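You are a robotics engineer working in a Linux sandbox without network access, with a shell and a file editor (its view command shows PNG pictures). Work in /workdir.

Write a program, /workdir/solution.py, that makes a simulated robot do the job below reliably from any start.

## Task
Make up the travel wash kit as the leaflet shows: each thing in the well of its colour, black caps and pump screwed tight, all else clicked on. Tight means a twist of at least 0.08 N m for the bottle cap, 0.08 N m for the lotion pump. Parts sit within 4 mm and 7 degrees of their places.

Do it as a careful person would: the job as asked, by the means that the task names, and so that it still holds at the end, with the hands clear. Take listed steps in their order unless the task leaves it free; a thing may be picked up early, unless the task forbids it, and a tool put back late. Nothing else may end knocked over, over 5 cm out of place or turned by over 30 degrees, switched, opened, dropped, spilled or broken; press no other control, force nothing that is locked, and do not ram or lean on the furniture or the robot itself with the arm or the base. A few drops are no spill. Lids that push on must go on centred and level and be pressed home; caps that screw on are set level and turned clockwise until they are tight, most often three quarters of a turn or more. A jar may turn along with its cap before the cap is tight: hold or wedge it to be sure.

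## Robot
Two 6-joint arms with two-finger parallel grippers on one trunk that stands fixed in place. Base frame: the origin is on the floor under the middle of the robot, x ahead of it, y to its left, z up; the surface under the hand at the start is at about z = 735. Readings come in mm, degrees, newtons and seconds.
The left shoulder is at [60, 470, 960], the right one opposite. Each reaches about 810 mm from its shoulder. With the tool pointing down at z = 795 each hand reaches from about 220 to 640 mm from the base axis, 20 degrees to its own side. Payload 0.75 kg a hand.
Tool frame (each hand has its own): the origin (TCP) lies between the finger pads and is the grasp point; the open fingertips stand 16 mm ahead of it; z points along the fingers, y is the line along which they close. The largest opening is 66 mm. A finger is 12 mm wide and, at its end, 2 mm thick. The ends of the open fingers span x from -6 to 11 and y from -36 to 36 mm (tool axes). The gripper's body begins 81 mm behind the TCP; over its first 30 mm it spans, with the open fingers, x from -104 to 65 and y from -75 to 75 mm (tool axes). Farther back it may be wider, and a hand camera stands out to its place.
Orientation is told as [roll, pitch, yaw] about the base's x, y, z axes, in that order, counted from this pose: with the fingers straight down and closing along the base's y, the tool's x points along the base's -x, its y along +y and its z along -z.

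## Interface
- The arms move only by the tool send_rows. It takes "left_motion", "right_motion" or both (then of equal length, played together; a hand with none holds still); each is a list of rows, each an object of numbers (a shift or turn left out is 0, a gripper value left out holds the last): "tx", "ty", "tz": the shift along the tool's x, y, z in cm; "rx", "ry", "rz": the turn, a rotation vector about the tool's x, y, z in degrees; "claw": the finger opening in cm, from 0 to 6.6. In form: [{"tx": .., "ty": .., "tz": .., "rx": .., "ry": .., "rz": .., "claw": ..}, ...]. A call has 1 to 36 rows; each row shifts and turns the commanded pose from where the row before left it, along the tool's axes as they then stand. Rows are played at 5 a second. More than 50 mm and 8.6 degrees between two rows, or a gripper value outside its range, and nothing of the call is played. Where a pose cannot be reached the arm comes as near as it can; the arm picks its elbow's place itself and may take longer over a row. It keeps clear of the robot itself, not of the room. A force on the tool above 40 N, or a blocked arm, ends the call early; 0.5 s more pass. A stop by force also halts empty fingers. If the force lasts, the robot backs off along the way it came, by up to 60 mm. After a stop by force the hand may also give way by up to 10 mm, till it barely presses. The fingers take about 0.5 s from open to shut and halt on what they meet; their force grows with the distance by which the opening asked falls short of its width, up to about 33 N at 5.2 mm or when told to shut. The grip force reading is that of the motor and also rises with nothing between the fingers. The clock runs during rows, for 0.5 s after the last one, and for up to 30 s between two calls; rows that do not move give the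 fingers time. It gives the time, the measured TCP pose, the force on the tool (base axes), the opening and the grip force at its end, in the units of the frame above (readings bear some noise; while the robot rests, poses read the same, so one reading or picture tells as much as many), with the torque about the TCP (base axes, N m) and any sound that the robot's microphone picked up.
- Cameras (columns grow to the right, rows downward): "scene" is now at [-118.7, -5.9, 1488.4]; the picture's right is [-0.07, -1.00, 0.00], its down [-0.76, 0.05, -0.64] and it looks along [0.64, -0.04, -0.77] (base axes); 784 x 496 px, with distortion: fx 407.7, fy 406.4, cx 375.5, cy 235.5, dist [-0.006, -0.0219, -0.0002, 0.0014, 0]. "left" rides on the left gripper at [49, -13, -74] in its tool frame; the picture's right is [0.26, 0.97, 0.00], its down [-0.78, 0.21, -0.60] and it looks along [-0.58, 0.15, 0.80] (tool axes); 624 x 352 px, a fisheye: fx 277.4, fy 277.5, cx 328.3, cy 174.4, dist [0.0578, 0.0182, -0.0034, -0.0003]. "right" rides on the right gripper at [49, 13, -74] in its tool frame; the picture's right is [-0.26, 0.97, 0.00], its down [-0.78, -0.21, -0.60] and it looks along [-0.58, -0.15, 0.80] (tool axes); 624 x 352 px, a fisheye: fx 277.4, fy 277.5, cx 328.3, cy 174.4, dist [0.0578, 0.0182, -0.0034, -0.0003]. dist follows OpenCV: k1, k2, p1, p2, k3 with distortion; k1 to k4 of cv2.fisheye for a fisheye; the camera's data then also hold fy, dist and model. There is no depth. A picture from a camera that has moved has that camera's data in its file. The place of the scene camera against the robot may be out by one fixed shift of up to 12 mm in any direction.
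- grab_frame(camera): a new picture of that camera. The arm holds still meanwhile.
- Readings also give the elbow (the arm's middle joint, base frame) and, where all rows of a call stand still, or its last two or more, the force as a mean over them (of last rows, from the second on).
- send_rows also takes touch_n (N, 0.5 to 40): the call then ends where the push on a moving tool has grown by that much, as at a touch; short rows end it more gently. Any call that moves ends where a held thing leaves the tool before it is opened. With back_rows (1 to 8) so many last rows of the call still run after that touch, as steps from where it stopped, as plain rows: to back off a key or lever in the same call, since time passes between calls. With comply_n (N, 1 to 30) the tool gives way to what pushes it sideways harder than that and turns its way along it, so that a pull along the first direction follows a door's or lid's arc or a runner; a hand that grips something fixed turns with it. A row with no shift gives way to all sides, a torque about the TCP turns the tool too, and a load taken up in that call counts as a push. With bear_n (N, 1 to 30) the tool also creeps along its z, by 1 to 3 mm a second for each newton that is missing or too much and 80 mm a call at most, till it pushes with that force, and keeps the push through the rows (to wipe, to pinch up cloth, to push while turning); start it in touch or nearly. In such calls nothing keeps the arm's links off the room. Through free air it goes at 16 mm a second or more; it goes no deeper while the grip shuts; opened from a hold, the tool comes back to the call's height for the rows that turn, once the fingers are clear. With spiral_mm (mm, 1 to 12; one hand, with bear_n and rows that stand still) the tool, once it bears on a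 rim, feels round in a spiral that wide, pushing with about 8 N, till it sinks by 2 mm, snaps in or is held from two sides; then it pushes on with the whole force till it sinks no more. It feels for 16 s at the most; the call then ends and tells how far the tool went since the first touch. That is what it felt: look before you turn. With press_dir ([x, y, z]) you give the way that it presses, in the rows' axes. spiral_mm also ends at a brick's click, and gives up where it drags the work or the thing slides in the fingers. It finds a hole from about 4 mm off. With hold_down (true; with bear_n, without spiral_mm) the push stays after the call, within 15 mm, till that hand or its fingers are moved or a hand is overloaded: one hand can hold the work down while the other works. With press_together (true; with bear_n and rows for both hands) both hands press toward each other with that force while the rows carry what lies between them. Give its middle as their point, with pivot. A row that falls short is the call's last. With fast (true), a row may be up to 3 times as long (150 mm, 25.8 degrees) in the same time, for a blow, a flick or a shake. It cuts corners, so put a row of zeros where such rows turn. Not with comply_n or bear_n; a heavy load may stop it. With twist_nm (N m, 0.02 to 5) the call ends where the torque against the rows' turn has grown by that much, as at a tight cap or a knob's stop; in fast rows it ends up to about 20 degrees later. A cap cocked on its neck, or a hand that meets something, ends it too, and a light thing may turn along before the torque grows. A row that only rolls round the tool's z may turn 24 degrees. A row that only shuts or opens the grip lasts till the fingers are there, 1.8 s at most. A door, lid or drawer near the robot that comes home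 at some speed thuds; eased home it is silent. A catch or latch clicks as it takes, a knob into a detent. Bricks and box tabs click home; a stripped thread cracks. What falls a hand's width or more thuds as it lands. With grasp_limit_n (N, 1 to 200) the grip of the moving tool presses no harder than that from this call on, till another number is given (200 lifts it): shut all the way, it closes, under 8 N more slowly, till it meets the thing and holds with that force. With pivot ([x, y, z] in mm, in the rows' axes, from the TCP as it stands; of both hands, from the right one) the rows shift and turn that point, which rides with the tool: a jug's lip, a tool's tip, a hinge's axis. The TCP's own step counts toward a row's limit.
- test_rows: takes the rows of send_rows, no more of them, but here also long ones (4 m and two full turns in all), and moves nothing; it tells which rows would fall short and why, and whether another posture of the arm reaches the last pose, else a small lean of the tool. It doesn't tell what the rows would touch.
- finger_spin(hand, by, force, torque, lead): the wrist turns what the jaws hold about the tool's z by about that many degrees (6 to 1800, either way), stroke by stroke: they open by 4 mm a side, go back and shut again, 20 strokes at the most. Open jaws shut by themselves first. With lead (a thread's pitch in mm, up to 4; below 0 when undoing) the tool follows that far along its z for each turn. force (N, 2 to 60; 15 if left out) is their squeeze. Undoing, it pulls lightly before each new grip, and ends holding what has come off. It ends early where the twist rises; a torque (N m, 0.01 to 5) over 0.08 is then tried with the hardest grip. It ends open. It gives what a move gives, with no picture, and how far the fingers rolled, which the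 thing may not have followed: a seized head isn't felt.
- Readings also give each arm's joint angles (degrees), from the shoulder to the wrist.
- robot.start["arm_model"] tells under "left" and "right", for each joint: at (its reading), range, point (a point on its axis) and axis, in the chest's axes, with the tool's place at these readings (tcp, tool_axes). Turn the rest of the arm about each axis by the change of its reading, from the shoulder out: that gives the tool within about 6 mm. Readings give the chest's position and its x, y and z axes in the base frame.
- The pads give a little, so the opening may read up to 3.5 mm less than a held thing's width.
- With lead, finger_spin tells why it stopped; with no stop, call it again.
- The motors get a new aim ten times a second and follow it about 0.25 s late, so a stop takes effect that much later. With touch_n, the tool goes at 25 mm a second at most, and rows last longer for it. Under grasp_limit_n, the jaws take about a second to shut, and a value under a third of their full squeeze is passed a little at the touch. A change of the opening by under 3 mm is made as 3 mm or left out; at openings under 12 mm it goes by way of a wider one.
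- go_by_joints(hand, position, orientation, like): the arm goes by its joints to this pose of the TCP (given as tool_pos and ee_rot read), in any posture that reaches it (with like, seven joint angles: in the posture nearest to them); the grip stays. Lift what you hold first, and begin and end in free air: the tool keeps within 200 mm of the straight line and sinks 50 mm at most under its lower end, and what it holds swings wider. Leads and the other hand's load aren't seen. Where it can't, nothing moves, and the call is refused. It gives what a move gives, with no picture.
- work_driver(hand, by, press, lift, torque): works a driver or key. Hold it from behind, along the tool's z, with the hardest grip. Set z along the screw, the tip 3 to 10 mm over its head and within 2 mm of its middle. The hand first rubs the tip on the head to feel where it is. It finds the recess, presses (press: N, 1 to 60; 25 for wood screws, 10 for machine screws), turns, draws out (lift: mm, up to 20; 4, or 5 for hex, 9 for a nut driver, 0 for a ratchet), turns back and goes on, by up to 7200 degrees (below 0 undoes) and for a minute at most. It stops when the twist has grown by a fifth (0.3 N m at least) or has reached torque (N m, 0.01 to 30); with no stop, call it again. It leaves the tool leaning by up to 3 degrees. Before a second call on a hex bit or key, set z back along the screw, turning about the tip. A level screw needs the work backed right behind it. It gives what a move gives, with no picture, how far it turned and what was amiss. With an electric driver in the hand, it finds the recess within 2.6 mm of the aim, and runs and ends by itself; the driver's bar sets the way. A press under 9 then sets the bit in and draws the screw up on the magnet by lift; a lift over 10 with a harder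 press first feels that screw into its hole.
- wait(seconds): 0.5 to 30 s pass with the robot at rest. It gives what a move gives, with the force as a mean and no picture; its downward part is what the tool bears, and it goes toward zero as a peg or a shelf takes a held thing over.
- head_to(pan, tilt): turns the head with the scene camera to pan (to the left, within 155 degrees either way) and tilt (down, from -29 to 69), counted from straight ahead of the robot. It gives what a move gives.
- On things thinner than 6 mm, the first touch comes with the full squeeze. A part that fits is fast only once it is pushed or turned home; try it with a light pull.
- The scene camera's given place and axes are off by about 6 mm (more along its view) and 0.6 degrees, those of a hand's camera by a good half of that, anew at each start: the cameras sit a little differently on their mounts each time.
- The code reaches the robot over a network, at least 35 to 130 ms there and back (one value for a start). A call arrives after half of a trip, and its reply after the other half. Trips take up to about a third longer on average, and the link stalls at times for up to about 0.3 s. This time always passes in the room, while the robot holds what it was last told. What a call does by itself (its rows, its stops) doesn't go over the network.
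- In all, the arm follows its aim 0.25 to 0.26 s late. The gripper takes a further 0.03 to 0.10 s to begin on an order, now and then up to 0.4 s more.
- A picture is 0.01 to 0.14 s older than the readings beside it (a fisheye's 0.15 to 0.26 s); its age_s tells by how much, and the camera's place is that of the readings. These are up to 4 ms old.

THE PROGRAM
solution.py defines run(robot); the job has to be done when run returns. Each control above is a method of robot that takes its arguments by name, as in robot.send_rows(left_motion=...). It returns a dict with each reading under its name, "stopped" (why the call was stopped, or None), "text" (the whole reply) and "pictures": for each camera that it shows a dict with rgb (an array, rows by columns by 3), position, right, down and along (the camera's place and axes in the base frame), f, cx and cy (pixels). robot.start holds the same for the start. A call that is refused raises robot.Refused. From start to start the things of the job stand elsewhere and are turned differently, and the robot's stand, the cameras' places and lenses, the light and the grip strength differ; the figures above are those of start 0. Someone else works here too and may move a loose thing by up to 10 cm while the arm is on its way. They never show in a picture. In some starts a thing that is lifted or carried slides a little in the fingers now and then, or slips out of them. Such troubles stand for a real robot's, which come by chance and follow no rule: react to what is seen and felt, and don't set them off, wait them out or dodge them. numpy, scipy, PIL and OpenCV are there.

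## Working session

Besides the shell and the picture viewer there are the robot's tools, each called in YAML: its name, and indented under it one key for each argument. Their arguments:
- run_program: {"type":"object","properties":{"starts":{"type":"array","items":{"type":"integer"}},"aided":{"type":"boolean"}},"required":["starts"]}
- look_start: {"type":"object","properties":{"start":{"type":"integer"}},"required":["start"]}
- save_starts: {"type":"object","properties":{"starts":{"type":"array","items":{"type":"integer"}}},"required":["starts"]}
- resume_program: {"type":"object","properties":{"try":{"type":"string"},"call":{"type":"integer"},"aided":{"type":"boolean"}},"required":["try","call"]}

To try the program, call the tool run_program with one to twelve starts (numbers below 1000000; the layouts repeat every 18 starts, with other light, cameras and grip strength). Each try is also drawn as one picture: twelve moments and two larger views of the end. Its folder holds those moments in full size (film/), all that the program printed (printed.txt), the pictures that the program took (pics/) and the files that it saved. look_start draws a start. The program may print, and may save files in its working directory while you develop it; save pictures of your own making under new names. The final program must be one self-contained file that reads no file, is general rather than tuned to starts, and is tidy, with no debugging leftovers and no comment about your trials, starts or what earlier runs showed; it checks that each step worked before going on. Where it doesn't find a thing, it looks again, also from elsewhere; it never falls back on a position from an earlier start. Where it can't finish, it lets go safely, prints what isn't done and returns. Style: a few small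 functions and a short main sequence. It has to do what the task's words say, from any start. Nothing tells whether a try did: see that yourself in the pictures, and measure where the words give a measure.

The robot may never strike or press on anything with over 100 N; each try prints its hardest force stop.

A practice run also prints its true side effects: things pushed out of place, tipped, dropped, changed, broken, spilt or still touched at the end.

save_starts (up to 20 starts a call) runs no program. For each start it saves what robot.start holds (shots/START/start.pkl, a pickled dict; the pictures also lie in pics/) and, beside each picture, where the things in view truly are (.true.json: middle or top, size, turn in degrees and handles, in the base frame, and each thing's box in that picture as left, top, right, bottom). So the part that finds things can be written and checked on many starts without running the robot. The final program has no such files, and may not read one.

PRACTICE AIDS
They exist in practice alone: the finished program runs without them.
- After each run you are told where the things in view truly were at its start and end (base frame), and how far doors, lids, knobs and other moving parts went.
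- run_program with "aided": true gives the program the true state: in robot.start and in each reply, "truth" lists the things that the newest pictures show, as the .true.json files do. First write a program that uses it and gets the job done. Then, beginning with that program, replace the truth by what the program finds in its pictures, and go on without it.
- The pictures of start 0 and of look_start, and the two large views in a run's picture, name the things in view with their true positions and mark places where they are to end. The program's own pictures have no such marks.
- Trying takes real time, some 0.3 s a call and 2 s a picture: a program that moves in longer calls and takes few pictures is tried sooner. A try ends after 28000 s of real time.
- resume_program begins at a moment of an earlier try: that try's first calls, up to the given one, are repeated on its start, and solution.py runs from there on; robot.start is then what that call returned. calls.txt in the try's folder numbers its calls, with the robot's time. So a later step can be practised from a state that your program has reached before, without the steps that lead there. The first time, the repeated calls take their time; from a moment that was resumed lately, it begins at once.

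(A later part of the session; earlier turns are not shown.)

```bash
cd /workdir && cat src/a_geometry.py src/g_arm.py src/h_room.py
```

```text
"""Makes up the travel wash kit in the order of its leaflet.

Lengths are in mm, angles in degrees, forces in N; poses are 4 x 4 matrices in the base frame.
"""
import collections
import contextlib
import copy
import functools
import itertools
from dataclasses import dataclass, replace

import cv2
import numpy as np
from scipy.optimize import least_squares
from scipy.spatial.transform import Rotation

TABLE_Z = 735.0
X, Y, Z = np.eye(3)
inverse = np.linalg.inv


# ---------------------------------------------------------------- poses

def pose(p=(0, 0, 0), R=np.eye(3)):
    T = np.eye(4)
    T[:3, :3], T[:3, 3] = R, p
    return T


def turn(axis, angle):
    x, y, z = axis
    K = np.array([[0, -z, y], [z, 0, -x], [-y, x, 0]])
    a = np.radians(angle)
    return np.eye(3) + np.sin(a) * K + (1 - np.cos(a)) * K @ K


def from_rotvec(v):
    angle = np.linalg.norm(v)
    return turn(v / angle, angle) if angle > 1e-9 else np.eye(3)


def to_rotvec(R):
    return np.degrees(Rotation.from_matrix(R).as_rotvec())


def apply(T, points):
    return np.asarray(points, float) @ T[:3, :3].T + T[:3, 3]


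def shifted(T, by):
    return pose(by) @ T


def spun(T, angle):
    return T @ pose(R=turn(Z, angle))


def backed(T, by):
    return T @ pose(-by * Z)


def nudged(T, step):
    """T shifted by step[:3] and turned about its own origin by step[3:], both in its own axes."""
    return T @ pose(step[:3], from_rotvec(np.asarray(step[3:6], float)))


def between(A, B, share):
    R = A[:3, :3] @ from_rotvec(to_rotvec(A[:3, :3].T @ B[:3, :3]) * share)
    return pose(A[:3, 3] + share * (B[:3, 3] - A[:3, 3]), R)


def unit(v):
    return v / (np.linalg.norm(v, axis=-1, keepdims=True) + 1e-12)


def heading(v):
    return np.degrees(np.arctan2(v[1], v[0]))


def tilt(T):
    return np.degrees(np.arccos(np.clip(T[2, 2], -1, 1)))


def gap(A, B):
    return np.linalg.norm(A[:3, 3] - B[:3, 3])


# ---------------------------------------------------------------- arm kinematics

SHOULDER = {"left": np.array([60.0, 470, 960]), "right": np.array([60.0, -470, 960])}
UPPER_ARM, FOREARM, HAND, ELBOW_SET = 305.85, 300.05, 199.65, 11.24
JOINT_LOW = np.array([-170, -100, 26, -168, -100, -170])
JOINT_HIGH = np.array([170, 66, 174, 168, 120, 170])
DOWN = np.diag([-1.0, 1, -1])


def hand_axes(yaw, lean=0.0):
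    """Tool axes with the fingers leaning from straight down toward the heading yaw."""
    return turn(Z, yaw) @ turn(Y, -lean) @ DOWN


def chain(side, q):
    """The tool's pose, and a point on and the direction of each joint's axis."""
    waist = turn(Z, q[0])
    elbow = SHOULDER[side] + waist @ turn(Y, q[1] + ELBOW_SET)[:, 2] * UPPER_ARM
    forearm = waist @ turn(Y, q[1] + q[2]) @ turn(Z, q[3])
    wrist = elbow + forearm[:, 2] * FOREARM
    R = forearm @ turn(Y, q[4]) @ turn(Z, q[5])
    points = np.array([SHOULDER[side], SHOULDER[side], elbow, wrist, wrist, wrist])
    axes = np.array([Z, waist[:, 1], waist[:, 1], forearm[:, 2], forearm[:, 1], R[:, 2]])
    return pose(wrist + R[:, 2] * HAND, R), points, axes


def forward(side, q):
    return chain(side, q)[0]


def backward(side, T, near=np.zeros(6)):
    """Joint angles for tool poses, with the forearm's roll nearest to that in near; NaN where out of reach."""
    wrist = T[..., :3, 3] - T[..., :3, 2] * HAND - SHOULDER[side]
    d = np.linalg.norm(wrist, axis=-1)
    d = np.where((60 < d) & (d < UPPER_ARM + FOREARM), d, np.nan)
    waist, slope = np.arctan2(wrist[..., 1], wrist[..., 0]), np.arccos(wrist[..., 2] / d)
    upper = slope - np.arccos((UPPER_ARM ** 2 + d * d - FOREARM ** 2) / (2 * UPPER_ARM * d)) - np.radians(ELBOW_SET)
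    fore = slope + np.arccos((FOREARM ** 2 + d * d - UPPER_ARM ** 2) / (2 * FOREARM * d))
    (cw, cf), (sw, sf) = np.cos([waist, fore]), np.sin([waist, fore])
    forearm = np.stack([cw * cf, sw * cf, -sf, -sw, cw, 0 * d, cw * sf, sw * sf, cf], -1).reshape(*d.shape, 3, 3)
    M = np.moveaxis(forearm @ T[..., :3, :3], (-2, -1), (0, 1))
    rolls = [abs(np.degrees(np.arctan2(s * M[1, 2], s * M[0, 2])) - near[..., 3]) for s in (1, -1)]
    s = np.where(rolls[0] <= rolls[1], 1, -1)
    return np.degrees(np.stack([waist, upper, fore - upper, np.arctan2(s * M[1, 2], s * M[0, 2]),
                                s * np.arccos(np.clip(M[2, 2], -1, 1)), np.arctan2(s * M[2, 1], -s * M[2, 0])], -1))


def within_reach(q):
    return ((q > JOINT_LOW) & (q < JOINT_HIGH)).all(-1)


def joint_torques(side, q, force, at):
    """Torques (N m) that make the arm push with this force at this point."""
    _, points, axes = chain(side, q)
    return np.cross(axes, at - points) @ force / 1000


def weight_torques(side, q):
    """Torques (N m) of a kilogram in the middle of each link."""
    T, points, _ = chain(side, q)
    middles = (points[1:4] + [points[2], points[3], T[:3, 3]]) / 2
    return sum(joint_torques(side, q, -9.81 * Z, m) * (np.arange(6) < n) for m, n in zip(middles, (2, 3, 6)))


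# ---------------------------------------------------------------- one arm
# The motors' readings are off by a few degrees and the joints trail their aims by their friction.
# An Arm learns the first and allows for the second, so that its users deal in true poses only.

ERROR_SPREAD = np.array([2, 1, 1, 4, 3, 4, 0.2, 0.5, 4, 4, 4, 0.4, 0.4, 0.4])  # joints, base's tilt, camera's mount
FRICTION = np.array([0.15, 0.41, 0.38, 0.15, 0.13, 0.15])  # degrees by which a joint trails
GIVE = np.array([0.3, 0.57, 0.3, 0.5, 0.5, 1.0])  # degrees for each N m
HOME = np.array([0, -8, 108, 0, 80, 0.0])


def rows_between(A, B):
    step = inverse(A) @ B
    n = int(max(gap(A, B) / 48, np.linalg.norm(to_rotvec(step[:3, :3])) / 8.3)) + 1
    poses = [between(A, B, k / n) for k in range(n + 1)]
    steps = [inverse(a) @ b for a, b in zip(poses, poses[1:])]
    return [dict(zip(("tx", "ty", "tz", "rx", "ry", "rz"), map(float, np.r_[s[:3, 3] / 10, to_rotvec(s[:3, :3])])))
            for s in steps]


class Arm:
    def __init__(self, robot, side):
        self.robot, self.side = robot, side
        self.errors = np.zeros(len(ERROR_SPREAD))
        self.way = np.ones(6)  # the direction in which each joint moved last
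        self.signs = np.array([-1, 1, 1, -1, 1, -1]) if side == "left" else np.ones(6)
        self.drift, self.swerve = np.zeros(3), np.zeros(3)  # by how much it misses its aim in free air, and more when sinking
        self.push, self.grey = np.zeros(3), np.ones(3)
        self.heard_snap = False
        self.take(robot.start)
        self.aim = self.read_pose
        self.nominal_mount = inverse(self.read_pose) @ picture_pose(robot.start["pictures"][side])

    def take(self, reply):
        position, rpy, angles = (reply[f"{self.side}_{key}"] for key in ("tool_pos", "ee_rot", "joint angles"))
        self.read_pose = pose(position, Rotation.from_euler("xyz", rpy, degrees=True).as_matrix() @ DOWN)
        angles = np.delete(angles, 2) * self.signs
        exact = backward(self.side, self.read_pose, angles)
        self.read = exact if abs(exact - angles).max() < 1 else angles
        self.width, self.reply = reply[f"{self.side}_grip_width"], reply
        self.heard_snap |= any(word in reply.get("text", "") for word in ("snap", "click"))

    def base(self, errors):
        return pose(SHOULDER[self.side], from_rotvec(np.r_[errors[6:8], 0])) @ pose(-SHOULDER[self.side])

    def mount(self, errors):
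        return pose(errors[8:11]) @ nudged(self.nominal_mount, np.r_[0, 0, 0, errors[11:]])

    def camera(self, read, errors):
        return self.base(errors) @ forward(self.side, read + errors[:6]) @ self.mount(errors)

    @property
    def tool(self):
        return self.base(self.errors) @ forward(self.side, self.read + self.errors[:6])

    @property
    def q(self):
        return backward(self.side, self.tool, self.read)

    def look(self):
        view = View(self.robot.grab_frame(camera=self.side)["pictures"][self.side], self.grey)
        view.T, view.tool, view.read = self.camera(self.read, self.errors), self.tool, self.read
        hide_fingers(view, view.tool, self.width)
        return view

    def lag(self, q, way):
        """How far each joint comes to rest from its aim."""
        weight = weight_torques(self.side, q)
        return [0, 0.13, 0.055, 0, 0, 0] * weight + [0, 0, 0, 0, 0.28, 0] - way * (FRICTION + [0, 0.06 * weight[1], 0, 0, 0, 0])

    def aim_for(self, q):
        """The pose to command so that the joints come to rest at q and the fingertips push with self.push."""
        torques = joint_torques(self.side, q, self.push, apply(forward(self.side, q), FINGERTIP))
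        aim = forward(self.side, q - self.errors[:6] - self.lag(q, self.way) + GIVE * torques)
        return shifted(inverse(self.base(self.errors)) @ aim, -self.drift - self.swerve)

    def rows_to(self, q):
        rows = rows_between(self.aim, self.aim_for(q))
        self.aim = self.aim_for(q)
        return rows

    def anchor(self):
        """Commands the aim outright; rows only ever change it, and stops and seeking lose track of it."""
        rpy = Rotation.from_matrix(self.aim[:3, :3] @ DOWN).as_euler("xyz", degrees=True)
        try:
            self.take(self.robot.go_by_joints(hand=self.side, position=self.aim[:3, 3].tolist(), orientation=rpy.tolist(),
                                              like=np.insert(self.read * self.signs, 2, 0).tolist()))
        except self.robot.Refused as refusal:
            print(refusal)

    def send(self, rows, **options):
        """Plays the rows; returns why they were stopped, or None."""
        for k in range(0, len(rows), 36):
            self.take(self.robot.send_rows(**{f"{self.side}_motion": rows[k:k + 36]}, **options))
            if self.reply["stopped"]:
                self.aim = forward(self.side, self.read - 0.8 * self.lag(self.read, 0))
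                return self.reply["stopped"]
        return None

    def follow(self, path, width=None, rest=1, **options):
        """Goes through the joint angles of path, one for each row, taking up a joint's slack where it turns back."""
        rows, last = [], self.q
        for q in path:
            way = np.where(abs(q - last) > 0.02, np.sign(q - last), self.way)
            turns_back, self.way = (way != self.way)[1:3].any(), way
            rows += (self.rows_to(last) if turns_back else []) + self.rows_to(q)
            last = q
        if width is not None:
            rows[0]["claw"] = float(np.clip(width, 0, 66)) / 10
        return self.send(rows + [{}] * rest, **options)

    def line(self, target, step):
        """Joint angles along the straight line to a tool pose, in steps that grow and shrink smoothly."""
        start, path = self.tool, [self.q]
        angle = np.linalg.norm(to_rotvec(start[:3, :3].T @ target[:3, :3]))
        for share in eased(max(gap(start, target) / step, angle / 5)):
            path.append(backward(self.side, between(start, target, share), path[-1]))
            if not within_reach(path[-1]):
                raise Trouble("out of reach")
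        return path[1:]

    def move(self, target, step=12.0, **options):
        return self.follow(self.line(target, step), **options)

    def advance(self, target, along, step=4.0, rest=1):
        """Goes on to target with each joint's slack kept where a motion in the direction along puts it."""
        q = backward(self.side, target, self.q)
        if not within_reach(q):
            raise Trouble("out of reach")
        rate = q - backward(self.side, shifted(target, -unit(along)), q)
        self.way = np.where(abs(rate) > 0.002, np.sign(rate), self.way)
        self.way[(q - self.q) * self.way < -0.6] *= -1
        aim = self.aim_for(q)
        aims = [self.aim] + [between(self.aim, aim, share) for share in eased(gap(self.aim, aim) / step)]
        self.aim = aim
        return self.send(sum(map(rows_between, aims, aims[1:]), []) + [{}] * rest)

    def glide(self, target, along, step=5.0):
        """Advances through free air, and learns from what it misses the target by."""
        if self.advance(target, along, step) or gap(self.tool, target) > 11:
            raise Trouble("the hand met something")
        self.drift = np.clip(self.drift + 0.7 * (self.tool - target)[:3, 3], -6, 6)
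        print("      glide miss", self.tool[:3, 3] - target[:3, 3], "drift", self.drift, self.way)  #DBG

    def sink(self, tool_at, along, force, lowest=-6.0):
        """Goes down through the poses tool_at(height) until it pushes with this force, or something snaps in."""
        push = 0.0
        while push < force and self.height(tool_at) > lowest and not self.heard_snap:
            self.push, target = -push * Z, tool_at(self.height(tool_at) - 2.5)
            stopped = self.advance(target, along)
            show(self, f"   down {push:.1f}", tool_at(0))  #DBG
            if stopped:
                break
            miss = (self.tool - target)[:3, 3]
            self.swerve[:2] = np.clip(self.swerve + 0.8 * (miss - np.clip(miss, -0.3, 0.3)), -3 - push / 2, 3 + push / 2)[:2]
            push = max(push + min(miss[2], 3) * min(0.25 + 0.1 * push, 0.7), 0)

    def height(self, tool_at):
        return self.tool[2, 3] - tool_at(0)[2, 3]

    def ease(self):
        """Stops pushing, and stays where it is."""
        self.push, self.swerve, self.way = np.zeros(3), np.zeros(3), np.zeros(6)
        self.follow([self.q], rest=0)

    def slant(self, tool):
        """Upward and a little sideways, so that waist and elbow too have their slack taken up on the way down."""
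        wrist = unit(backed(tool, HAND)[:3, 3] - SHOULDER[self.side])
        return Z + 0.12 * np.cross(Z, wrist) + 0.1 * np.sign(wrist[2]) * wrist * [1, 1, 0]


class Trouble(Exception):
    """A step did not work."""


def eased(steps):
    n = int(1.3 * steps) + 1
    s = np.arange(1, n + 1) / n
    return 0.4 * s + 0.3 * (1 - np.cos(np.pi * s))
# ---------------------------------------------------------------- room for the hand

def lattice(xs, ys, zs, step):
    lines = [np.linspace(a, b, int(abs(b - a) / step) + 2) for a, b in (xs, ys, zs)]
    return np.array([p for p in itertools.product(*lines) if any(v in (ends[0], ends[-1]) for v, ends in zip(p, lines))])


FINGER_SKIN = np.unique(np.vstack(
    [lattice(np.array([-2, 10]) + s * np.array([-17, 10]), (5 * s, 2 + 22 * s), (17 - 52 * s,) * 2, 9) for s in np.linspace(0, 1, 8)]
    + [lattice((-25, 25), (5, 34), (-44, -75), 13)]), axis=0)
BODY = [((-30, 30), (-78, 78), (-111, -77)), ((30, 69), (-34, 34), (-111, -64)), ((-108, -35), (-34, 34), (-150, -77)),
        ((-44, 44), (-50, 50), (-235, -125))]
BODY_SKIN = np.vstack([lattice(*block, step) for block, step in zip(BODY, (12, 11, 14, 16))])
PARKED = {"left": np.array([25, -30, 125, 0, 85, 0.0]), "right": np.array([-10, -30, 125, 0, 85, 0.0])}
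FURNITURE = [Thing("table", box(2000, 2000, 0, TABLE_Z), T=pose()), Thing("trunk", box(165, 900, 700, 840), T=pose())]
USUAL_LOOKS = (range(-30, 31, 15), range(-15, 31, 15), (-55, -25, 0, 25, 55))  # the hand's yaws, leans and rolls
ALL_LOOKS = (range(-60, 61, 20), range(-15, 61, 15), range(-150, 151, 25))
UNSEEN = Thing("what may be on the table", box(2000, 2000, 0, TABLE_Z + 95), T=pose())


def clusters(points, depth):
    if not depth:
        return points[None]
    points, half = points[np.argsort(points[:, np.ptp(points, axis=0).argmax()])], (len(points) + 1) // 2
    return np.vstack([clusters(points[:half], depth - 1), clusters(points[-half:], depth - 1)])


@functools.cache
def hand_skin(width):
    """Clusters of points on the fingertips, and on the rest of the hand."""
    points = np.vstack([finger_points(FINGER_SKIN, width, 1), finger_points(FINGER_SKIN, width, -1), BODY_SKIN])
    return clusters(points[points[:, 2] > 0], 1), clusters(points[points[:, 2] <= 0], 6)


def hand_room(tools, width, obstacles, limit=25.0):
    """How near the hand comes to the obstacles at each of its poses; the fingertips may come closer from above."""
    tips, rest = hand_skin(round(width))
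    return np.minimum(clearances(shifted(tools, 6 * Z), tips, obstacles, limit), clearances(tools, rest, obstacles, limit))


def hand_at(tool, width):
    """A hand, as obstacles for the other one."""
    blocks = [Thing("hand", box((x[1] - x[0]) / 2, y[1], *z), T=tool @ pose(np.mean(x) * X)) for x, y, z in BODY]
    finger = Solid((-77, 25, 1, 17, 17), (-35, 22, 1, 15, 15), (17, 6, 1, 1, 1))
    return blocks + [Thing("finger", finger, T=spun(tool @ pose(2.5 * X), angle) @ pose(width / 2 * Y)) for angle in (0, 180)]


def joint_path(side, corners):
    """Joint angles for each row along straight lines between the corners."""
    fine = np.vstack([np.linspace(a, b, 12, endpoint=False) for a, b in zip(corners, corners[1:])] + [corners[-1]])
    poses = [forward(side, q) for q in fine]
    rows = [max(gap(A, B) / 38, np.linalg.norm(to_rotvec(A[:3, :3].T @ B[:3, :3])) / 6.2, abs(a - b).max() / 7) + 1e-6
            for A, B, a, b in zip(poses, poses[1:], fine, fine[1:])]
    along = np.r_[0, np.cumsum(rows)]
    return np.column_stack([np.interp(eased(along[-1]) * along[-1], along, column) for column in fine.T])


def travel(arm, goal, obstacles, load=np.array([FINGERTIP]), width=None):
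    """Goes to the joint angles goal, drawing up and back as far as needed; load is what it holds, in the tool's frame."""
    def room(path):
        tools = np.array([forward(arm.side, q) for q in path])
        return np.minimum(hand_room(tools, max(arm.width, width or 0), obstacles, 26.0), clearances(tools, load[None], obstacles, 26.0))

    def way_out(q, rise, share):
        higher = backward(arm.side, shifted(forward(arm.side, q), rise * Z), q)
        higher = higher if within_reach(higher) else q
        return [q, higher, higher + share * (HOME - higher) * [0, 1, 1, 1, 1, 0]]

    if not within_reach(goal):
        raise Trouble("out of reach")
    needed, options = room([arm.q, goal]).min() - 1, []
    for rise, share in ((0, 0), (0, 0.15), (0, 0.3), (50, 0.15), (50, 0.5), (100, 0.2), (100, 0.6), (160, 0.3), (160, 1), (0, 1)):
        path = joint_path(arm.side, way_out(arm.q, rise, share) + way_out(goal, rise, share)[::-1])
        bulge = np.minimum(np.arange(len(path)), np.arange(len(path))[::-1])
        options.append(((room(path) - np.minimum(needed + 4 * bulge, 25)).min(), path))
        if options[-1][0] > 0:
            break
    spare, path = max(options, key=lambda option: option[0])
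    print("   travel", arm.side, "share", f"{rise}/{share}", "spare", round(spare, 1), "needed", round(needed, 1), "rows", len(path))  #DBG
    arm.drift = np.zeros(3)
    if spare < -15 or arm.follow(path, width, rest=0):
        raise Trouble("no free way for the hand")
    arm.anchor()


def is_parked(arm):
    return abs(arm.q - PARKED[arm.side]).max() < 12


def park(arm, obstacles):
    if not is_parked(arm):
        travel(arm, PARKED[arm.side], obstacles, width=66)


def viewpoints(arm, point, distance, obstacles, looks, room=24.0):
    """Postures from which the hand's camera looks down at the point, each with its line of sight."""
    R = np.array([hand_axes(heading(point - SHOULDER[arm.side]) + yaw, lean) @ turn(Z, roll)
                  for yaw, lean, roll in itertools.product(*looks)])
    sights = R @ unit(arm.nominal_mount[:3, 2] + 0.15 * Z)
    tools = np.array(list(map(pose, point - distance * sights - R @ arm.nominal_mount[:3, 3], R)))
    q = backward(arm.side, tools)
    good = within_reach(q) & (q[:, 4] > 20) & (sights[:, 2] < -0.4)
    good[good] = hand_room(tools[good], 66, obstacles, room + 1) > room
    return list(zip(q[good], sights[good]))
```

```bash
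cd /workdir && cat src/j_plan.py src/k_bench.py
```

```text
# ---------------------------------------------------------------- choosing grips

@dataclass(eq=False)
class Grip:
    arm: Arm
    hand: np.ndarray  # the tool's pose in the thing's frame
    width: float
    opening: float
    on_flats: bool
    cost: float


def hand_poses(height, faces, leans):
    """Poses of the tool with the fingers on the z axis and the lower corner of their tips at this height."""
    return [pose((height + 4.9 * abs(R[2, 0]) - 5.3 * R[2, 2]) * Z - R @ FINGERTIP, R)
            for R in itertools.starmap(hand_axes, itertools.product(faces, leans))]


def all_grips(arms, thing, spare=False):
    """The usual grips on the thing, and with spare the less good ones too."""
    leans, grips = range(-138, 139, 6) if thing.lies else range(0, 73, 6), []
    for arm, k, play in itertools.product(arms, range(len(thing.holds) if spare else 1), (15, 8)[:1 + spare]):
        width, height = thing.holds[k]
        faces = range(0, 360, 12) if thing.shape is HEAD else range(0, 180, 10 if k else 90) if thing.square else (0,)
        grips += [Grip(arm, hand, width, width + play, thing.square and not k, 3 * (k > 0) + 1.5 * (play < 15))
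                  for hand in hand_poses(height, faces, leans)]
    return grips


def all_pushes(arms, thing):
    """The ways to set the fingertips on the thing from above."""
    width, height = thing.pushed or (0, thing.shape.high)
    hands = hand_poses(height, range(0, 360 // len(thing.alike), 12), range(0, 73, 6))
    return [Grip(arm, hand, width, max(width + 6, 30), False, 0) for arm in arms for hand in hands]


def posture_cost(q):
    """How awkward the arm is at these joint angles; inf if it can't work there."""
    _, shoulder, elbow, roll, bend, spin = np.moveaxis(q, -1, 0)
    strains = np.maximum([(shoulder - 56) / 4, (58 - elbow) / 14, (26 - abs(bend)) / 8, abs(roll) / 90, abs(spin) / 140], 0)
    return np.where(within_reach(q) & (abs(bend) > 11) & (shoulder < 64), (strains ** 2).sum(0), np.inf)


def tool_costs(arm, tools, rise, width, obstacles):
    """What it costs to come to each of the tool poses along the fingers and to leave it upward; inf where that can't be."""
    series = np.stack([tools, shifted(tools, rise * Z), backed(tools, 25), backed(tools, 55)])
    cost = posture_cost(backward(arm.side, series, backward(arm.side, tools))).max(0)
    cost += (np.degrees(np.arccos(np.clip(-tools[..., 2, 2], -1, 1))) / 45) ** 2
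    room = np.where(cost < 14, 25.0, -9)
    for poses in series:
        room[room > -1] = np.minimum(room[room > -1], hand_room(poses[room > -1], width, obstacles))
    return np.where(room > -1, cost + 14 * np.exp(-room / 5), np.inf)


def grip_costs(thing, grips, T, rise, obstacles):
    """For each grip that works at the thing's pose T: its cost, and the best of the poses that are alike to T."""
    alike, found = np.array([spun(T, angle) for angle in thing.alike]), {}
    for (arm, opening), some in itertools.groupby(grips, lambda grip: (grip.arm, grip.opening)):
        some = list(some)
        costs = tool_costs(arm, alike @ np.array([grip.hand for grip in some])[:, None], rise, opening, obstacles)
        found |= {grip: (cost.min(), alike[cost.argmin()]) for grip, cost in zip(some, costs) if cost.min() < np.inf}
    return found


def cheapest(takes, puts):
    """The grip that suits both ends best: cost, grip, the thing's pose to take it by, its pose when put."""
    options = [(takes[g][0] + puts[g][0] + g.cost, g, takes[g][1], puts[g][1]) for g in takes if g in puts]
    return min(options, key=lambda option: option[0], default=(np.inf, None, None, None))


def free_spots(bench, obstacles, n=7):
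    """Places on the bare table, some way apart, with the most room round them."""
    bare = (sample(bench.scene.likeness["bare"], bench.scene.pixels(TABLE + TABLE_Z * Z)) > 0.5) & bench.ours & (TABLE[..., 1] > -340)
    room = np.min([CELL * cv2.distanceTransform(np.pad(bare, 1).astype(np.uint8), cv2.DIST_L2, 5)[1:-1, 1:-1] + 10,
                   *(thing.distance(TABLE + (TABLE_Z + 8) * Z) for thing in obstacles if thing not in FURNITURE)], axis=0)
    merit, spots = (np.minimum(room, 70) - 0.05 * np.linalg.norm(TABLE - [370, 0, 0], axis=2)) * (room > 38), []
    while len(spots) < n and merit.max() > 0:
        spots.append(TABLE[np.unravel_index(merit.argmax(), merit.shape)])
        merit[np.linalg.norm(TABLE - spots[-1], axis=2) < 80] = 0
    return spots


def carries(bench, thing, spare):
    """The best first carry, first straight to the seat and then by way of each stop on the table."""
    obstacles, grips, rise = bench.obstacles(thing), all_grips(bench.arms, thing, spare), bench.entry(thing) + 30
    takes, puts = grip_costs(thing, grips, thing.T, 50, obstacles), grip_costs(thing, grips, bench.seat(thing), rise, obstacles)
    yield *cheapest(takes, puts), True
    if thing.shape is HEAD:  # it can't be set down, but may face another way
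        for yaw in range(30, 360, 30):
            cost, *carry = cheapest(takes, grip_costs(thing, list(takes), spun(bench.seat(thing), yaw), rise, obstacles))
            yield cost + 12, *carry, True
    elif takes and puts:
        best = {g for costs in (takes, puts) for g in sorted(costs, key=lambda g: costs[g][0] + g.cost)[:60]}
        upright = [spun(pose(TABLE_Z * Z), yaw) for yaw in range(0, 180 if thing.square else 1, 20)]
        ways = resting_poses(thing, 90)[::2] if thing.tilts[0] or tilt(thing.T) > 135 else upright
        for spot, way in itertools.product(free_spots(bench, obstacles), ways):
            rests = grip_costs(thing, [g for g in grips if g in best], shifted(way, spot), 50, obstacles)
            first, second = cheapest(takes, rests), cheapest(rests, puts)
            yield first[0] + second[0] + 2, *first[1:], False


def plan_carry(bench, thing):
    """The next carry toward the thing's seat: the grip, where the thing goes, and whether that is the seat."""
    best = (np.inf,)
    for spare in (False, True):
        for option in carries(bench, thing, spare):
            best = min(best, option, key=lambda o: o[0])
            if option[-1] and best[0] < 7 + 2 * thing.lies:
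                break
        if best[0] < 11:
            break
    if best[0] == np.inf:
        raise Trouble("no grip reaches both it and its place")
    print("  plan", thing.name, round(best[0], 1), best[1].arm.side, round(180 - tilt(best[1].hand)), "w", best[1].width, best[1].opening, round(heading(best[2][:3, 0])), round(heading(best[3][:3, 0])), best[3][:3, 3], best[4])  #DBG
    _, grip, thing.T, goal, final = best
    return grip, goal, final


def plan_push(bench, thing):
    """The best way to set the fingertips on the thing where it is."""
    costs = grip_costs(thing, all_pushes(bench.arms, thing), thing.T, 0, bench.obstacles(thing))
    if not costs:
        raise Trouble("no hand has room to push it")
    _, grip, thing.T, _ = cheapest(costs, costs)
    return grip


def corner_holds(bench, arm):
    """For some leans, the best pose of the tool in which this arm bears on its corner of the caddy, with its cost."""
    corner = bench.caddy.T @ pose([-101 if arm.side == "left" else 101, -53, 0])
    for lean in range(15, 61, 15):
        tools = corner @ np.array(hand_poses(0, range(0, 360, 10), [lean]))
        costs = tool_costs(arm, tools, 20, 0, bench.obstacles())
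        if costs.min() < np.inf:
            yield costs.min(), tools[costs.argmin()]


def stroke_options(arm, thing, obstacles):
    """The ways in which the arm can turn the thing: merit, grip, the spin at which a stroke begins and how far it goes."""
    spins = np.arange(-180, 300, 6)
    for grip in all_grips([arm], thing):
        tools = np.array([spun(pose(thing.T[:3, 3]), spin) for spin in spins]) @ grip.hand
        costs = tool_costs(arm, tools, 0, grip.opening, obstacles)
        costs[1:][abs(np.diff(backward(arm.side, tools), axis=0)).max(1) > 20] = np.inf
        for steps in range(5, 17):
            windows = np.lib.stride_tricks.sliding_window_view(costs, steps + 1)
            merit = steps / (8 + windows.mean(1) + windows.max(1))
            yield merit.max(), grip, spins[merit.argmax() + steps], 6 * steps


def plan_strokes(bench, thing):
    """Which arm holds the caddy and in which pose, and how the other one turns the thing."""
    options = [(merit / (1 + cost / 40), helper, tool, *strokes)
               for arm, helper in itertools.permutations(bench.arms) for cost, tool in corner_holds(bench, helper)
               for merit, *strokes in stroke_options(arm, thing, bench.obstacles(thing) + hand_at(tool, 0)) if merit]
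    if not options:
        raise Trouble("no hand has room to turn it")
    best = max(options, key=lambda option: option[0])  #DBG
    print("  strokes", best[3].arm.side, round(180 - tilt(best[3].hand)), int(best[4]), best[5], "helper", round(180 - tilt(best[2])), round(best[0], 2))  #DBG
    return max(options, key=lambda option: option[0])[1:]
# ---------------------------------------------------------------- what is where

FOUND, CERTAIN = 0.47, 0.8  # the worth of a fit
SURVEY_SPOTS = [(600, 330), (350, 330), (330, 80), (330, -80), (350, -330), (600, -330)]


def levelled(caddy):
    return pose([*caddy[:2, 3], TABLE_Z + CADDY_HEIGHT], turn(Z, heading(caddy[:3, 0])))


class Bench:
    def __init__(self, robot):
        self.robot = robot
        self.arms = [Arm(robot, side) for side in ("left", "right")]
        self.caddy, self.stand = Thing("caddy", box(*CADDY_HALF, -CADDY_HEIGHT, 0)), Thing("stand", STAND)
        self.things, self.strangers, self.fixtures = kit(), neighbours_things(), []
        self.scene = self.ours = self.theirs = self.hold = self.helper = None

    def obstacles(self, *but):
        hand = hand_at(self.helper.tool, self.helper.width) if self.helper else []
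        return [t for t in [*FURNITURE, self.caddy, self.stand, *self.fixtures, *self.strangers, *self.things, *hand]
                if t.T is not None and t not in but]

    def blockers(self, *but):
        return self.obstacles(*FURNITURE, *but)

    @property
    def free_arms(self):
        return [arm for arm in self.arms if arm is not self.helper]

    def clear_way(self, arm=None):
        """Parks the free arms, but for this one."""
        for other in self.free_arms:
            if other is not arm:
                park(other, self.obstacles())

    def seat(self, thing):
        if not thing.base:
            return self.caddy.T @ pose([*WELLS[thing.colour][:2], thing.level])
        T = thing.base.T @ pose(thing.level * Z)
        return spun(T, heading((inverse(T) @ self.caddy.T)[:3, 0]))

    def entry(self, thing):
        """How far above its seat the thing meets what is there."""
        seat = self.seat(thing)[:3, 3]
        tops = [apply(t.T, t.shape.high * Z) for t in self.things if t.placed]
        return max([self.caddy.T[2, 3]] + [top[2] for top in tops if np.linalg.norm(top[:2] - seat[:2]) < 15]) - seat[2] - thing.shape.low

    def scene_picture(self, grey=(1, 1, 1)):
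        self.clear_way()
        return View(self.robot.grab_frame(camera="scene")["pictures"]["scene"], grey)

    def look_at(self, point, distance, sights, extra=(), looks=USUAL_LOOKS):
        """A picture of the point from the hand that can look at it most nearly along one of the lines of sight."""
        obstacles = self.obstacles() + list(extra)
        options = [(min(np.linalg.norm(sight - unit(wanted)) for wanted in sights) + farther / 300 + 0.1 * is_parked(arm)
                    + 0.05 * min(posture_cost(q), 20), arm, q) for arm in self.free_arms for farther in (0, 30, 70, 130)
                   for q, sight in viewpoints(arm, point, distance + farther, obstacles, looks)]
        if not options:
            raise Trouble("no hand has room to look at it")
        _, arm, q = min(options, key=lambda option: option[0])
        self.clear_way(arm)
        travel(arm, q, obstacles, width=66)
        arm.send([{}])
        return arm.look()

    def add_view(self, views, point, sights, looks=USUAL_LOOKS):
        """Adds a close look at a point over the caddy to the views."""
        views.append(self.look_at(point, 185, sights, looks=looks))
        self.see_caddy(views[-1], earlier=views[:-1], far=True)

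    def find_caddy(self):
        """Turns the head until it has the caddy in sight; returns the picture and the caddy's pose in it."""
        for pan in (0, 20, -20):
            self.robot.head_to(pan=pan, tilt=48)
            view = self.scene_picture()
            guess = search_caddy(view, levelled(spun(pose(480 * X), -90)), 260, range(-20, 21, 4), (1,))
            seen, share, _ = fit_caddy(view, guess, (8, 8, 8, 0.6, 0.6, 3), (4, 3, 2, 2))
            print("   scene caddy", seen[:3, 3], round(share, 2))  #DBG
            if share > 0.6:
                return view, seen
        raise Trouble("the caddy is not in sight")

    def set_up(self):
        """Finds the caddy and what is fixed round it, and brings the cameras and both arms into one frame."""
        self.scene, seen = self.find_caddy()
        self.scene.grey = caddy_grey(self.scene, seen)
        self.caddy.T = levelled(seen)
        self.scene.T = self.caddy.T @ inverse(seen) @ self.scene.T
        own, other = search_leaflets(self.scene, self.caddy.T)
        self.fixtures = [own, other, Thing("wall", box(100, 2000, 0, 2000), T=pose([own.T[0, 3] + 295, 0, 0]))]
        step = calibrate(self.arms, self.caddy.T, self.obstacles() + [UNSEEN]) @ inverse(self.caddy.T)
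        for item in [self.scene, self.caddy, *self.fixtures]:
            item.T = step @ item.T
        on_table, aside = TABLE[..., 0] > own.T[0, 3] - 335, other.T[1, 3] - TABLE[..., 1]
        self.ours, self.theirs = on_table & (aside > 170), on_table & (aside < 350)
        self.search(self.things + self.strangers, self.hand_views([UNSEEN]))

    def hand_views(self, extra=()):
        return [self.look_at(np.array([x, y, TABLE_Z]), 300, [0.6 * X - Z], extra) for x, y in SURVEY_SPOTS]

    def search(self, things, views):
        """Looks for the things in the scene and these views, those that are least easy to mistake first."""
        views = [self.scene, *views]
        things = sorted(things, key=lambda t: ([t.shape is late for late in (HEAD, NOZZLE, PUMP, TUBE)],
                                               t in self.strangers, t.colour in ("white", "black"), -t.shape.radius))
        for thing in 2 * things:
            if thing.T is None:
                known = self.blockers(self.fixtures[-1], *[self.stand] * (thing.shape is HEAD))
                thing.T = search(thing, views, known, self.theirs if thing in self.strangers else self.ours)
                print("   search", thing.name, *[f"{f[0]:.2f}@{f[1][0, 3]:.0f},{f[1][1, 3]:.0f}t{tilt(f[1]):.0f}" for f in search.found[:2]], "NONE" * (thing.T is None))  #DBG
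                if thing.shape is HEAD and thing.T is not None and not thing.lies:
                    self.stand.T = thing.T @ inverse(HEAD_IN_STAND)

    def survey(self, closely=False):
        """Follows the caddy and finds the loose things that are no longer where they were, if need be with the hands' cameras."""
        view = self.scene_picture(self.scene.grey)
        view.T, self.scene = self.scene.T, view
        if not self.see_caddy(view, (4, 3, 2, 2), far=True):
            raise Trouble("the caddy is not in sight")
        loose = [t for t in self.things if not t.placed]
        for thing in loose:
            if thing.T is not None and thing.shape is not HEAD and has_gone(thing, view, self.blockers(thing)):
                thing.T = None
            thing.strayed |= thing.T is None
        if not closely:
            self.search([t for t in loose if t.T is None], [])
        if missing := [t for t in loose if t.T is None]:
            self.search(missing, self.hand_views([UNSEEN]))

    def move_caddy(self, step, views=()):
        for item in [self.caddy, *views] + [t for t in self.things if t.placed]:
            item.T = step @ item.T

    def see_caddy(self, view, reaches=(10, 6, 4, 3, 2), earlier=(), far=False):
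        """Brings the caddy, with all that is in it and earlier views of it, to where the picture shows it, if it does."""
        def guesses():
            yield from (spun(levelled(self.caddy.T), yaw) for yaw in (0, -4, 4))
            if far:
                yield search_caddy(view, levelled(self.caddy.T), 120, range(-30, 31, 3), (1,))

        for guess in guesses():
            blockers = [replace(t, T=guess @ inverse(self.caddy.T) @ t.T) if t.placed else t for t in self.blockers(self.caddy)]
            T, share, count = fit_caddy(view, guess, (3, 3, 0.3, 0.1, 0.1, 1), reaches, blockers)
            print("      caddy", T[:3, 3] - self.caddy.T[:3, 3], to_rotvec((T @ inverse(self.caddy.T))[:3, :3]), round(share, 2), count)  #DBG
            if share > 0.7 and count > 30:
                self.move_caddy(T @ inverse(self.caddy.T), earlier)
                return True
        return False

    def see_caddy_by(self, thing, view, earlier=()):
        """Like see_caddy, where the picture shows only this thing in it."""
        T = thing.T
        seen = self.see(thing, [view], T, (3, 3, 1, 0, 0, 0), starts=[shifted(T, 4 * way) for way in CROSS[1:]])
        step, thing.T = thing.T @ inverse(T), T
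        self.move_caddy(step, earlier)
        return seen

    def see(self, thing, views, prior, spread, frame=None, starts=(), at_least=FOUND):
        """Brings the thing to where the pictures show it and returns how well they do, or 0.

        spread is along and about the axes of frame.
        """
        fitted = best_fit((fit_thing(thing, views, prior, spread, (8, 6, 4, 3, 2), prior if frame is None else frame,
                                     blockers=self.blockers(thing), start=start) for start in (thing.T, *starts)), CERTAIN)
        report(views[-1], thing, prior, fitted)  #DBG
        if worth(fitted) < at_least:
            return 0.0
        thing.T = fitted[0]
        return worth(fitted)

    def own_seat(self, thing):
        """The seat, turned as the thing is."""
        return spun(self.seat(thing), heading((inverse(self.seat(thing)) @ thing.T)[:3, 0]))

    def see_stack(self, thing, views):
        """Brings a thing that is in the caddy, and those under and on it, to where the pictures show them."""
        if thing.base:
            self.see_stack(thing.base, views)
        before, lean = thing.T, 0.7 if thing.square else 1.2
        spread = (0.3, 0.3, 0.2, 0.7, 0.7, 3 * (thing.shape is HEAD)) if thing.base else (0.6, 0.6, 0.2, lean, lean, thing.square)
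        self.see(thing, views, self.own_seat(thing), spread)
        for other in self.things:
            if other.placed and other.rests_on(thing):
                other.T = thing.T @ inverse(before) @ other.T
```

```bash
cd /workdir && cat src/l_skills.py
```

```text
# ---------------------------------------------------------------- taking and putting

RETRY_SHIFTS = [(0, 0), (1, 0), (-1, 0), (0.5, 0.9), (-0.5, -0.9), (2, 0), (-2, 0), (0, 0)]
TOUCH, PRESS, HARD_PRESS = 2.0, 9.0, 16.0  # N, on top of the joints' friction


def side_view(arm, tool, obstacles, sides=(45, -45, 0), load=FINGERTIP[None]):
    """Joint angles for a look from beside the way in to tool."""
    poses = np.array([shifted(tool @ pose([0, aside, -65]), up * Z) for aside in sides for up in (10, 30, 50)] + [backed(tool, 55)])
    q = backward(arm.side, poses, backward(arm.side, tool))
    room = np.minimum(hand_room(poses, 66, obstacles), clearances(poses, load[None], obstacles))
    return q[np.argmin(posture_cost(q) + 12 * np.exp(-room / 8) + 0.4 * np.arange(len(poses)))]


def locate(bench, thing, views, prior, reach=8):
    """Brings a thing that stands free to where the views show it; the last one has to show it by itself."""
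    def fit_from(T, reach, colour):
        T = fit_loose(thing, views[-1:], prior, (reach, 6), colour=colour, blockers=blockers, start=T)[0]
        return fit_loose(thing, views[-1:], prior, (4, 3, 2), blockers=blockers, start=T)

    blockers = bench.blockers(thing)
    starts = [shifted(thing.T, reach / 2 * np.array([x, y, 0])) for x, y in itertools.product((0, -1, 1), repeat=2)]
    fitted = best_fit((fit_from(T, *way) for way in ((reach, None), (reach, thing.colour), (5, None)) for T in starts), CERTAIN)
    report(views[-1], thing, prior, fitted)  #DBG
    if worth(fitted) < FOUND:
        thing.T = thing.T if thing.placed else None
        raise Trouble("it is not where it was")
    thing.T = fit_loose(thing, views, prior, (6, 4, 3, 2), blockers=blockers, start=fitted[0])[0]


def shut(thing, grip):
    grip.arm.send([{"claw": 0.0}, {}, {}], grasp_limit_n=thing.squeeze)
    show(grip.arm, "   gripped", thing.T @ grip.hand)  #DBG
    if abs(grip.arm.width - grip.width + 1.5) > 4:
        raise Trouble("the fingers did not close on it")


def withdraw(arm, width):
    arm.ease()
    arm.send([{"claw": min(width, 66) / 10}, {}])
    arm.move(backed(arm.tool, 45), 10, rest=0)


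def close_in(bench, thing, grip, over=0.0):
    """Brings the open fingers to the grip, or so far over it, looking at the thing on the way."""
    arm, prior, views, grip.arm.heard_snap = grip.arm, thing.T, [], False
    bench.clear_way(arm)
    travel(arm, side_view(arm, prior @ grip.hand, bench.obstacles()), bench.obstacles(), width=grip.opening)
    for backs in ((45,), (22, 14), (6, 0)):
        views.append(arm.look())
        locate(bench, thing, views, prior, 12 if len(views) == 1 else 8)
        if len(views) < 3:
            R = turn(Z, to_rotvec((thing.T @ inverse(prior))[:3, :3])[2]) @ (prior @ grip.hand)[:3, :3]
        tool = pose(apply(thing.T @ grip.hand, FINGERTIP) - R @ FINGERTIP + over * Z, R)
        if len(views) == 1:
            arm.move(backed(tool, 55))
        for back in backs:
            arm.glide(backed(tool, back), tool[:3, 2], 7)
    return shifted(tool, -over * Z)


class Hold:
    """A thing in the fingers of an arm, which have centred it and lined it up with their faces."""

    def __init__(self, bench, thing, grip):
        self.bench, self.thing, self.grip, self.arm, self.taken_from = bench, thing, grip, grip.arm, thing.T
        found = inverse(grip.arm.tool) @ thing.T
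        axis = unit(found[:3, 2] * [1, 0, 1])
        self.pinch = pose(FINGERTIP, np.column_stack([np.cross(Y, axis), Y, axis]))
        spin = heading(self.pinch[:3, :3].T @ found[:3, 0])
        height = apply(inverse(found), FINGERTIP)[2]
        origin = apply(found, height * Z) * [1, 0, 1] - height * axis
        self.as_taken = spun(pose(origin, self.pinch[:3, :3]), 90 * round(spin / 90) if grip.on_flats else spin)
        self.held = self.settled = self.as_taken

    @property
    def is_lost(self):
        return self.arm.width < self.grip.width / 2

    def check(self, views, spread=(0.4, 0.4, 0.6, 0.4, 0.8)):
        """Finds how the thing lies in the fingers now."""
        tool, thing, view = self.arm.tool, self.thing, views[-1]
        thing.T, pinch = tool @ self.held, tool @ self.pinch
        if self.is_lost:
            raise Trouble("it slipped out of the fingers")
        spread = (*spread, 2 if thing.square and not self.grip.on_flats else 0.3)
        stayed = self.bench.see(thing, views, tool @ self.settled, spread, pinch)
        T, outline = thing.T, thing.outline(apply(inverse(thing.T), view.eye))[:, 0]
        slid = [nudged(pinch, (x, 0, z, 0, angle, 0)) @ inverse(self.pinch) @ held for held in (self.held, self.as_taken)
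                for angle, x, z in itertools.product((0, -12, 12), (0, -5, 5), (0, -4, 4, -8, -12, -16))]
        if stayed < CERTAIN - 0.05 and self.bench.see(thing, views, T, np.maximum(spread, (2, 0, 6, 0, 5, 0)), pinch, slid, max(stayed + 0.08, FOUND)):
            moved = np.linalg.norm(view.pixels(apply(thing.T, outline)) - view.pixels(apply(T, outline)), axis=1)
            if len(views) > 1 or not stayed or np.average(moved, weights=view.sees(apply(T, outline)) + 1e-6) > 4.5:
                T, self.settled = thing.T, inverse(tool) @ thing.T
                print("      SLID")  #DBG
        elif not stayed:
            raise Trouble("it is not in the fingers as it should be")
        thing.T, self.held = T, inverse(tool) @ T

    def tool_for(self, T):
        return T @ inverse(self.held)

    @property
    def load(self):
        return apply(self.held, self.thing.shape.hull())

    def travel(self, q):
        travel(self.arm, q, self.bench.obstacles(self.thing), self.load)

    def comes_off(self):
        """Lifts the thing a little off its base; where that comes along, both are set down again."""
        lowest, tool, before = self.thing.lowest, self.arm.tool, self.arm.look()
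        self.thing.T = tool @ self.held
        points = apply(lowest.T, lowest.outline(apply(inverse(lowest.T), before.eye))[:, 0] * [0.85, 0.85, 1])
        points = points[before.sees(points) & unblocked(before, points, [self.thing, self.bench.caddy])]
        self.arm.move(shifted(tool, 0.6 * lowest.meets * Z), 4, rest=2)
        colours = [sample(view.rgb, before.pixels(points)) for view in (before, self.arm.look())]
        changed = np.abs(np.log((colours[0] + 10) / (colours[1] + 10))).max(1) > 0.25
        print("      PULL changed", changed.mean(), len(changed))  #DBG
        comes_along = changed.sum() < 0.2 * len(changed)
        if comes_along:
            self.arm.sink(lambda height: shifted(tool, height * Z), -Z, TOUCH)
        return not comes_along

    def let_go(self):
        self.thing.T, self.bench.hold = self.arm.tool @ self.held, None
        withdraw(self.arm, self.grip.opening)


def take(bench, thing, grip):
    close_in(bench, thing, grip)
    shut(thing, grip)
    hold = bench.hold = Hold(bench, thing, grip)
    if thing.base and gap(thing.T, bench.seat(thing)) < thing.meets + 3 and not hold.comes_off():
        hold.let_go()
        thing.placed = True
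        raise Trouble("it does not come off again")
    grip.arm.move(shifted(grip.arm.tool, 50 * Z), 8, rest=2)
    hold.check([grip.arm.look()], (0.7, 0.5, 0.7, 0.4, 0.8))
    hold.settled = hold.held
    return hold


def set_down(hold, goal):
    """Puts the held thing down outside the caddy."""
    arm = hold.arm
    hold.travel(backward(arm.side, shifted(hold.tool_for(goal), 35 * Z)))
    with contextlib.suppress(Trouble):
        hold.check([arm.look()])
    target = hold.tool_for(goal)
    for height in (20, 12, 6):
        arm.glide(shifted(target, height * Z), -Z)
    arm.sink(lambda height: shifted(target, height * Z), -Z, TOUCH / 2)
    hold.let_go()
    hold.thing.T = pose([*hold.thing.T[:2, 3], goal[2, 3]], goal[:3, :3])


class WayIn:
    """The way along which a held thing goes into its seat, with the tool's axes kept as they are at its beginning.

    Its gates are the heights over the seat at which the thing may land on a rim.
    """

    def __init__(self, hold, goal, shift):
        self.hold, self.bench, self.thing, self.arm, self.views = hold, hold.bench, hold.thing, hold.arm, []
        tool = hold.tool_for(pose(self.bench.seat(self.thing)[:3, 3], turn(Z, heading((self.bench.caddy.T @ goal)[:3, 0]))))
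        self.axes, self.slant = tool[:3, :3], self.arm.slant(tool)
        self.shift = self.thing.play * (shift[0] * np.cross(Z, tool[:3, 1]) + shift[1] * tool[:3, 1])
        entry, meets = self.bench.entry(self.thing), self.thing.meets
        self.gates = [entry, meets] if entry > meets + 12 else [meets]
        self.gate = self.gates[0]

    @property
    def tip(self):
        """The point of the thing that comes to the gate."""
        return max(self.thing.shape.low, -self.gate) * Z

    def tool_at(self, height):
        point = apply(self.bench.seat(self.thing), height * Z + self.tip) + np.clip(height - self.gate, 0, 16) * (self.slant - Z)
        return pose(point + self.shift - self.axes @ apply(self.hold.held, self.tip), self.axes)

    @property
    def height(self):
        return self.arm.height(self.tool_at)

    def look_past(self):
        """Finds the thing and the caddy with the camera of the hand that holds it; returns whether that can be done."""
        bench, base, view = self.bench, self.thing.base, self.arm.look()
        self.hold.check([view])
        if bench.see_caddy(view, earlier=self.views) or base and bench.see_caddy_by(base.lowest, view, self.views):
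            self.views.append(view)
        return view in self.views

    def look_across(self):
        """Finds the thing and the caddy with the other hand's camera, from two sides."""
        bench, thing = self.bench, self.thing
        thing.T, bench.helper, self.views = self.arm.tool @ self.hold.held, self.arm, []
        point = apply(bench.seat(thing), self.gate * Z + self.tip)
        for yaw in (35, -35):
            sights = [turn(Z, heading(point - SHOULDER[arm.side]) + yaw) @ (X - 0.7 * Z) for arm in bench.free_arms]
            bench.add_view(self.views, point, sights, ALL_LOOKS)
        bench.clear_way()
        self.hold.check(self.views, (3, 3, 3, 1, 2))
        bench.helper = None

    def look(self, across):
        if across or not self.look_past():
            self.look_across()
        if self.thing.base:
            self.bench.see_stack(self.thing.base, self.views)

    def follow(self, across):
        """Comes down through the gates that are still ahead; returns whether the thing has gone in."""
        thing, arm = self.thing, self.arm
        for self.gate in [gate for gate in self.gates if gate < self.height]:
            for heights in ((15, 9), (5.5, 3.5, 1.5)):
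                self.look(across)
                if tilt(thing.T) > 2.5:
                    return False
                for height in heights:
                    arm.glide(self.tool_at(min(self.gate + height, self.height - 1)), -self.slant)
            rests = thing.rests if self.gate == thing.meets else self.gate - 7.5
            arm.sink(self.tool_at, -self.slant, TOUCH, rests - 6 * (self.gate == thing.meets))
            if self.height > max(rests + 2.5, self.gate - 5):
                return False
        if thing.fixing == "click":
            arm.sink(self.tool_at, -self.slant, PRESS, -3)
        return thing.meets - thing.rests > 3


def lower(hold, goal):
    """Lets the held thing into its seat; where it lands on a rim, it is lifted and tried again a little aside."""
    bench, thing, arm = hold.bench, hold.thing, hold.arm
    goal, is_long = inverse(bench.caddy.T) @ goal, bench.entry(thing) > 25
    way, across = WayIn(hold, goal, (0, 0)), is_long and bool(thing.base)
    hold.travel(backward(arm.side, way.tool_at(max(bench.entry(thing) + 22, thing.meets + 30))))
    for shift in RETRY_SHIFTS:
        gone_in = way.follow(across)
        arm.ease()
        if gone_in or arm.heard_snap:
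            return
        snap(arm, "blocked")  #DBG
        if thing.fixing == "click" and not is_long and way.height < thing.meets + 2 and not hold.comes_off():
            return
        height, arm.drift, across = max(way.height, way.gate + 20), np.zeros(3), is_long
        arm.move(way.tool_at(height), 6, rest=2)
        way.look(across)
        way = WayIn(hold, goal, shift)
        arm.move(way.tool_at(height), 6, rest=0)
        arm.anchor()
    raise Trouble("it does not go into its seat")


def push_home(bench, thing):
    """Sets the fingertips on a thing that has not gone in all the way, and pushes it down."""
    grip = plan_push(bench, thing)
    arm, tool = grip.arm, close_in(bench, thing, grip, 3)
    arm.send([{"claw": grip.width / 10}, {}, {}], grasp_limit_n=thing.squeeze)
    arm.sink(lambda height: shifted(tool, height * Z), -Z, HARD_PRESS if thing.base else PRESS / 2, -thing.meets - 6)
    snap(arm, "pushed")  #DBG
    withdraw(arm, grip.opening)
    thing.fast = arm.heard_snap or thing.fixing == "well"


# ---------------------------------------------------------------- screwing

PITCH = 3.0
TIGHT = 0.12  # N m more than an easy stroke reads


def hold_caddy(bench, arm, tool):
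    """Bears on the caddy with shut fingers."""
    on_caddy, arm.heard_snap = inverse(bench.caddy.T) @ tool, False
    bench.clear_way(arm)
    travel(arm, backward(arm.side, backed(tool, 55), backward(arm.side, tool)), bench.obstacles(), width=0)
    bench.see_caddy(arm.look())
    tool = bench.caddy.T @ on_caddy
    for back in (30, 15, 5):
        arm.glide(backed(tool, back), tool[:3, 2], 7)
    arm.sink(lambda height: shifted(tool, height * Z), -Z, PRESS * 0.7)
    bench.helper = arm


def swing(arm, T, hand, angles, sinks=0.0, **options):
    """Carries the hand, whose pose is given in the frame T, through these turns about its axis."""
    path = [arm.q]
    for angle, depth in zip(angles, np.linspace(0, sinks, len(angles))):
        path.append(backward(arm.side, shifted(spun(T, angle), -depth * Z) @ hand, path[-1]))
    if not within_reach(np.array(path[1:])).all() or arm.follow(path[2:], **options):
        raise Trouble("the hand cannot turn it")


def stroke(arm, T, hand, angle, sinks, push=3.5):
    """Turns the hand clockwise, bearing down lightly; returns the twist that is read at the end."""
    arm.push = -push * Z
    arm.follow([arm.q], rest=0)
    swing(arm, T, hand, np.linspace(0, -angle, int(angle / 5) + 2), sinks, rest=0)
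    twist = arm.reply[f"{arm.side}_moment"][2]
    show(arm, f"   stroke {angle:.0f}", shifted(spun(T, -angle), -sinks * Z) @ hand)  #DBG
    arm.ease()
    return twist


def return_stroke(bench, thing, grip, angle):
    """Lets go of the thing and brings the fingers back round it."""
    arm = grip.arm
    arm.send([{"claw": grip.opening / 10}])
    swing(arm, thing.T, backed(grip.hand, 7), np.linspace(-angle, 0, int(angle / 7) + 2), rest=2)
    bench.see(thing, [arm.look()], thing.T, (2, 2, 1, 0, 0, 0))
    arm.glide(thing.T @ grip.hand, (thing.T @ grip.hand)[:3, 2], 7)


def screw(bench, thing):
    """Turns the thing on, in short strokes toward the end of its thread, until two of them have found it tight."""
    helper, corner, grip, first, span = plan_strokes(bench, thing)
    hold_caddy(bench, helper, corner)
    left = np.clip((thing.T - bench.seat(thing))[2, 3], 0, thing.rests) * 360 / PITCH
    thing.T = spun(pose(thing.T[:3, 3]), first)
    close_in(bench, thing, grip)
    thing.T = spun(pose(thing.T[:3, 3]), first)
    angle, tight = 30, 0
    easy = [stroke(grip.arm, thing.T, grip.hand, angle, 0, push=0)]
    while tight < 2:
        if left < -360:
            raise Trouble("it does not get tight")
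        return_stroke(bench, thing, grip, angle)
        shut(thing, grip)
        angle = np.clip(left + 40, 30, span)
        sinks = np.clip(left + 60, 0, angle) * PITCH / 360
        twist = stroke(grip.arm, thing.T, grip.hand, angle, sinks)
        left, thing.T = left - angle, shifted(thing.T, -sinks * Z)
        tight += left < 100 and twist > np.median(easy) + TIGHT
        easy += [twist] * int(left > 0)
        print("      left", round(left), twist > np.median(easy) + TIGHT); tr(bench, thing.name, thing.base.name, "caddy")  #DBG
    withdraw(grip.arm, grip.opening)
    withdraw(helper, 0)
    bench.helper, thing.fast = None, True
```

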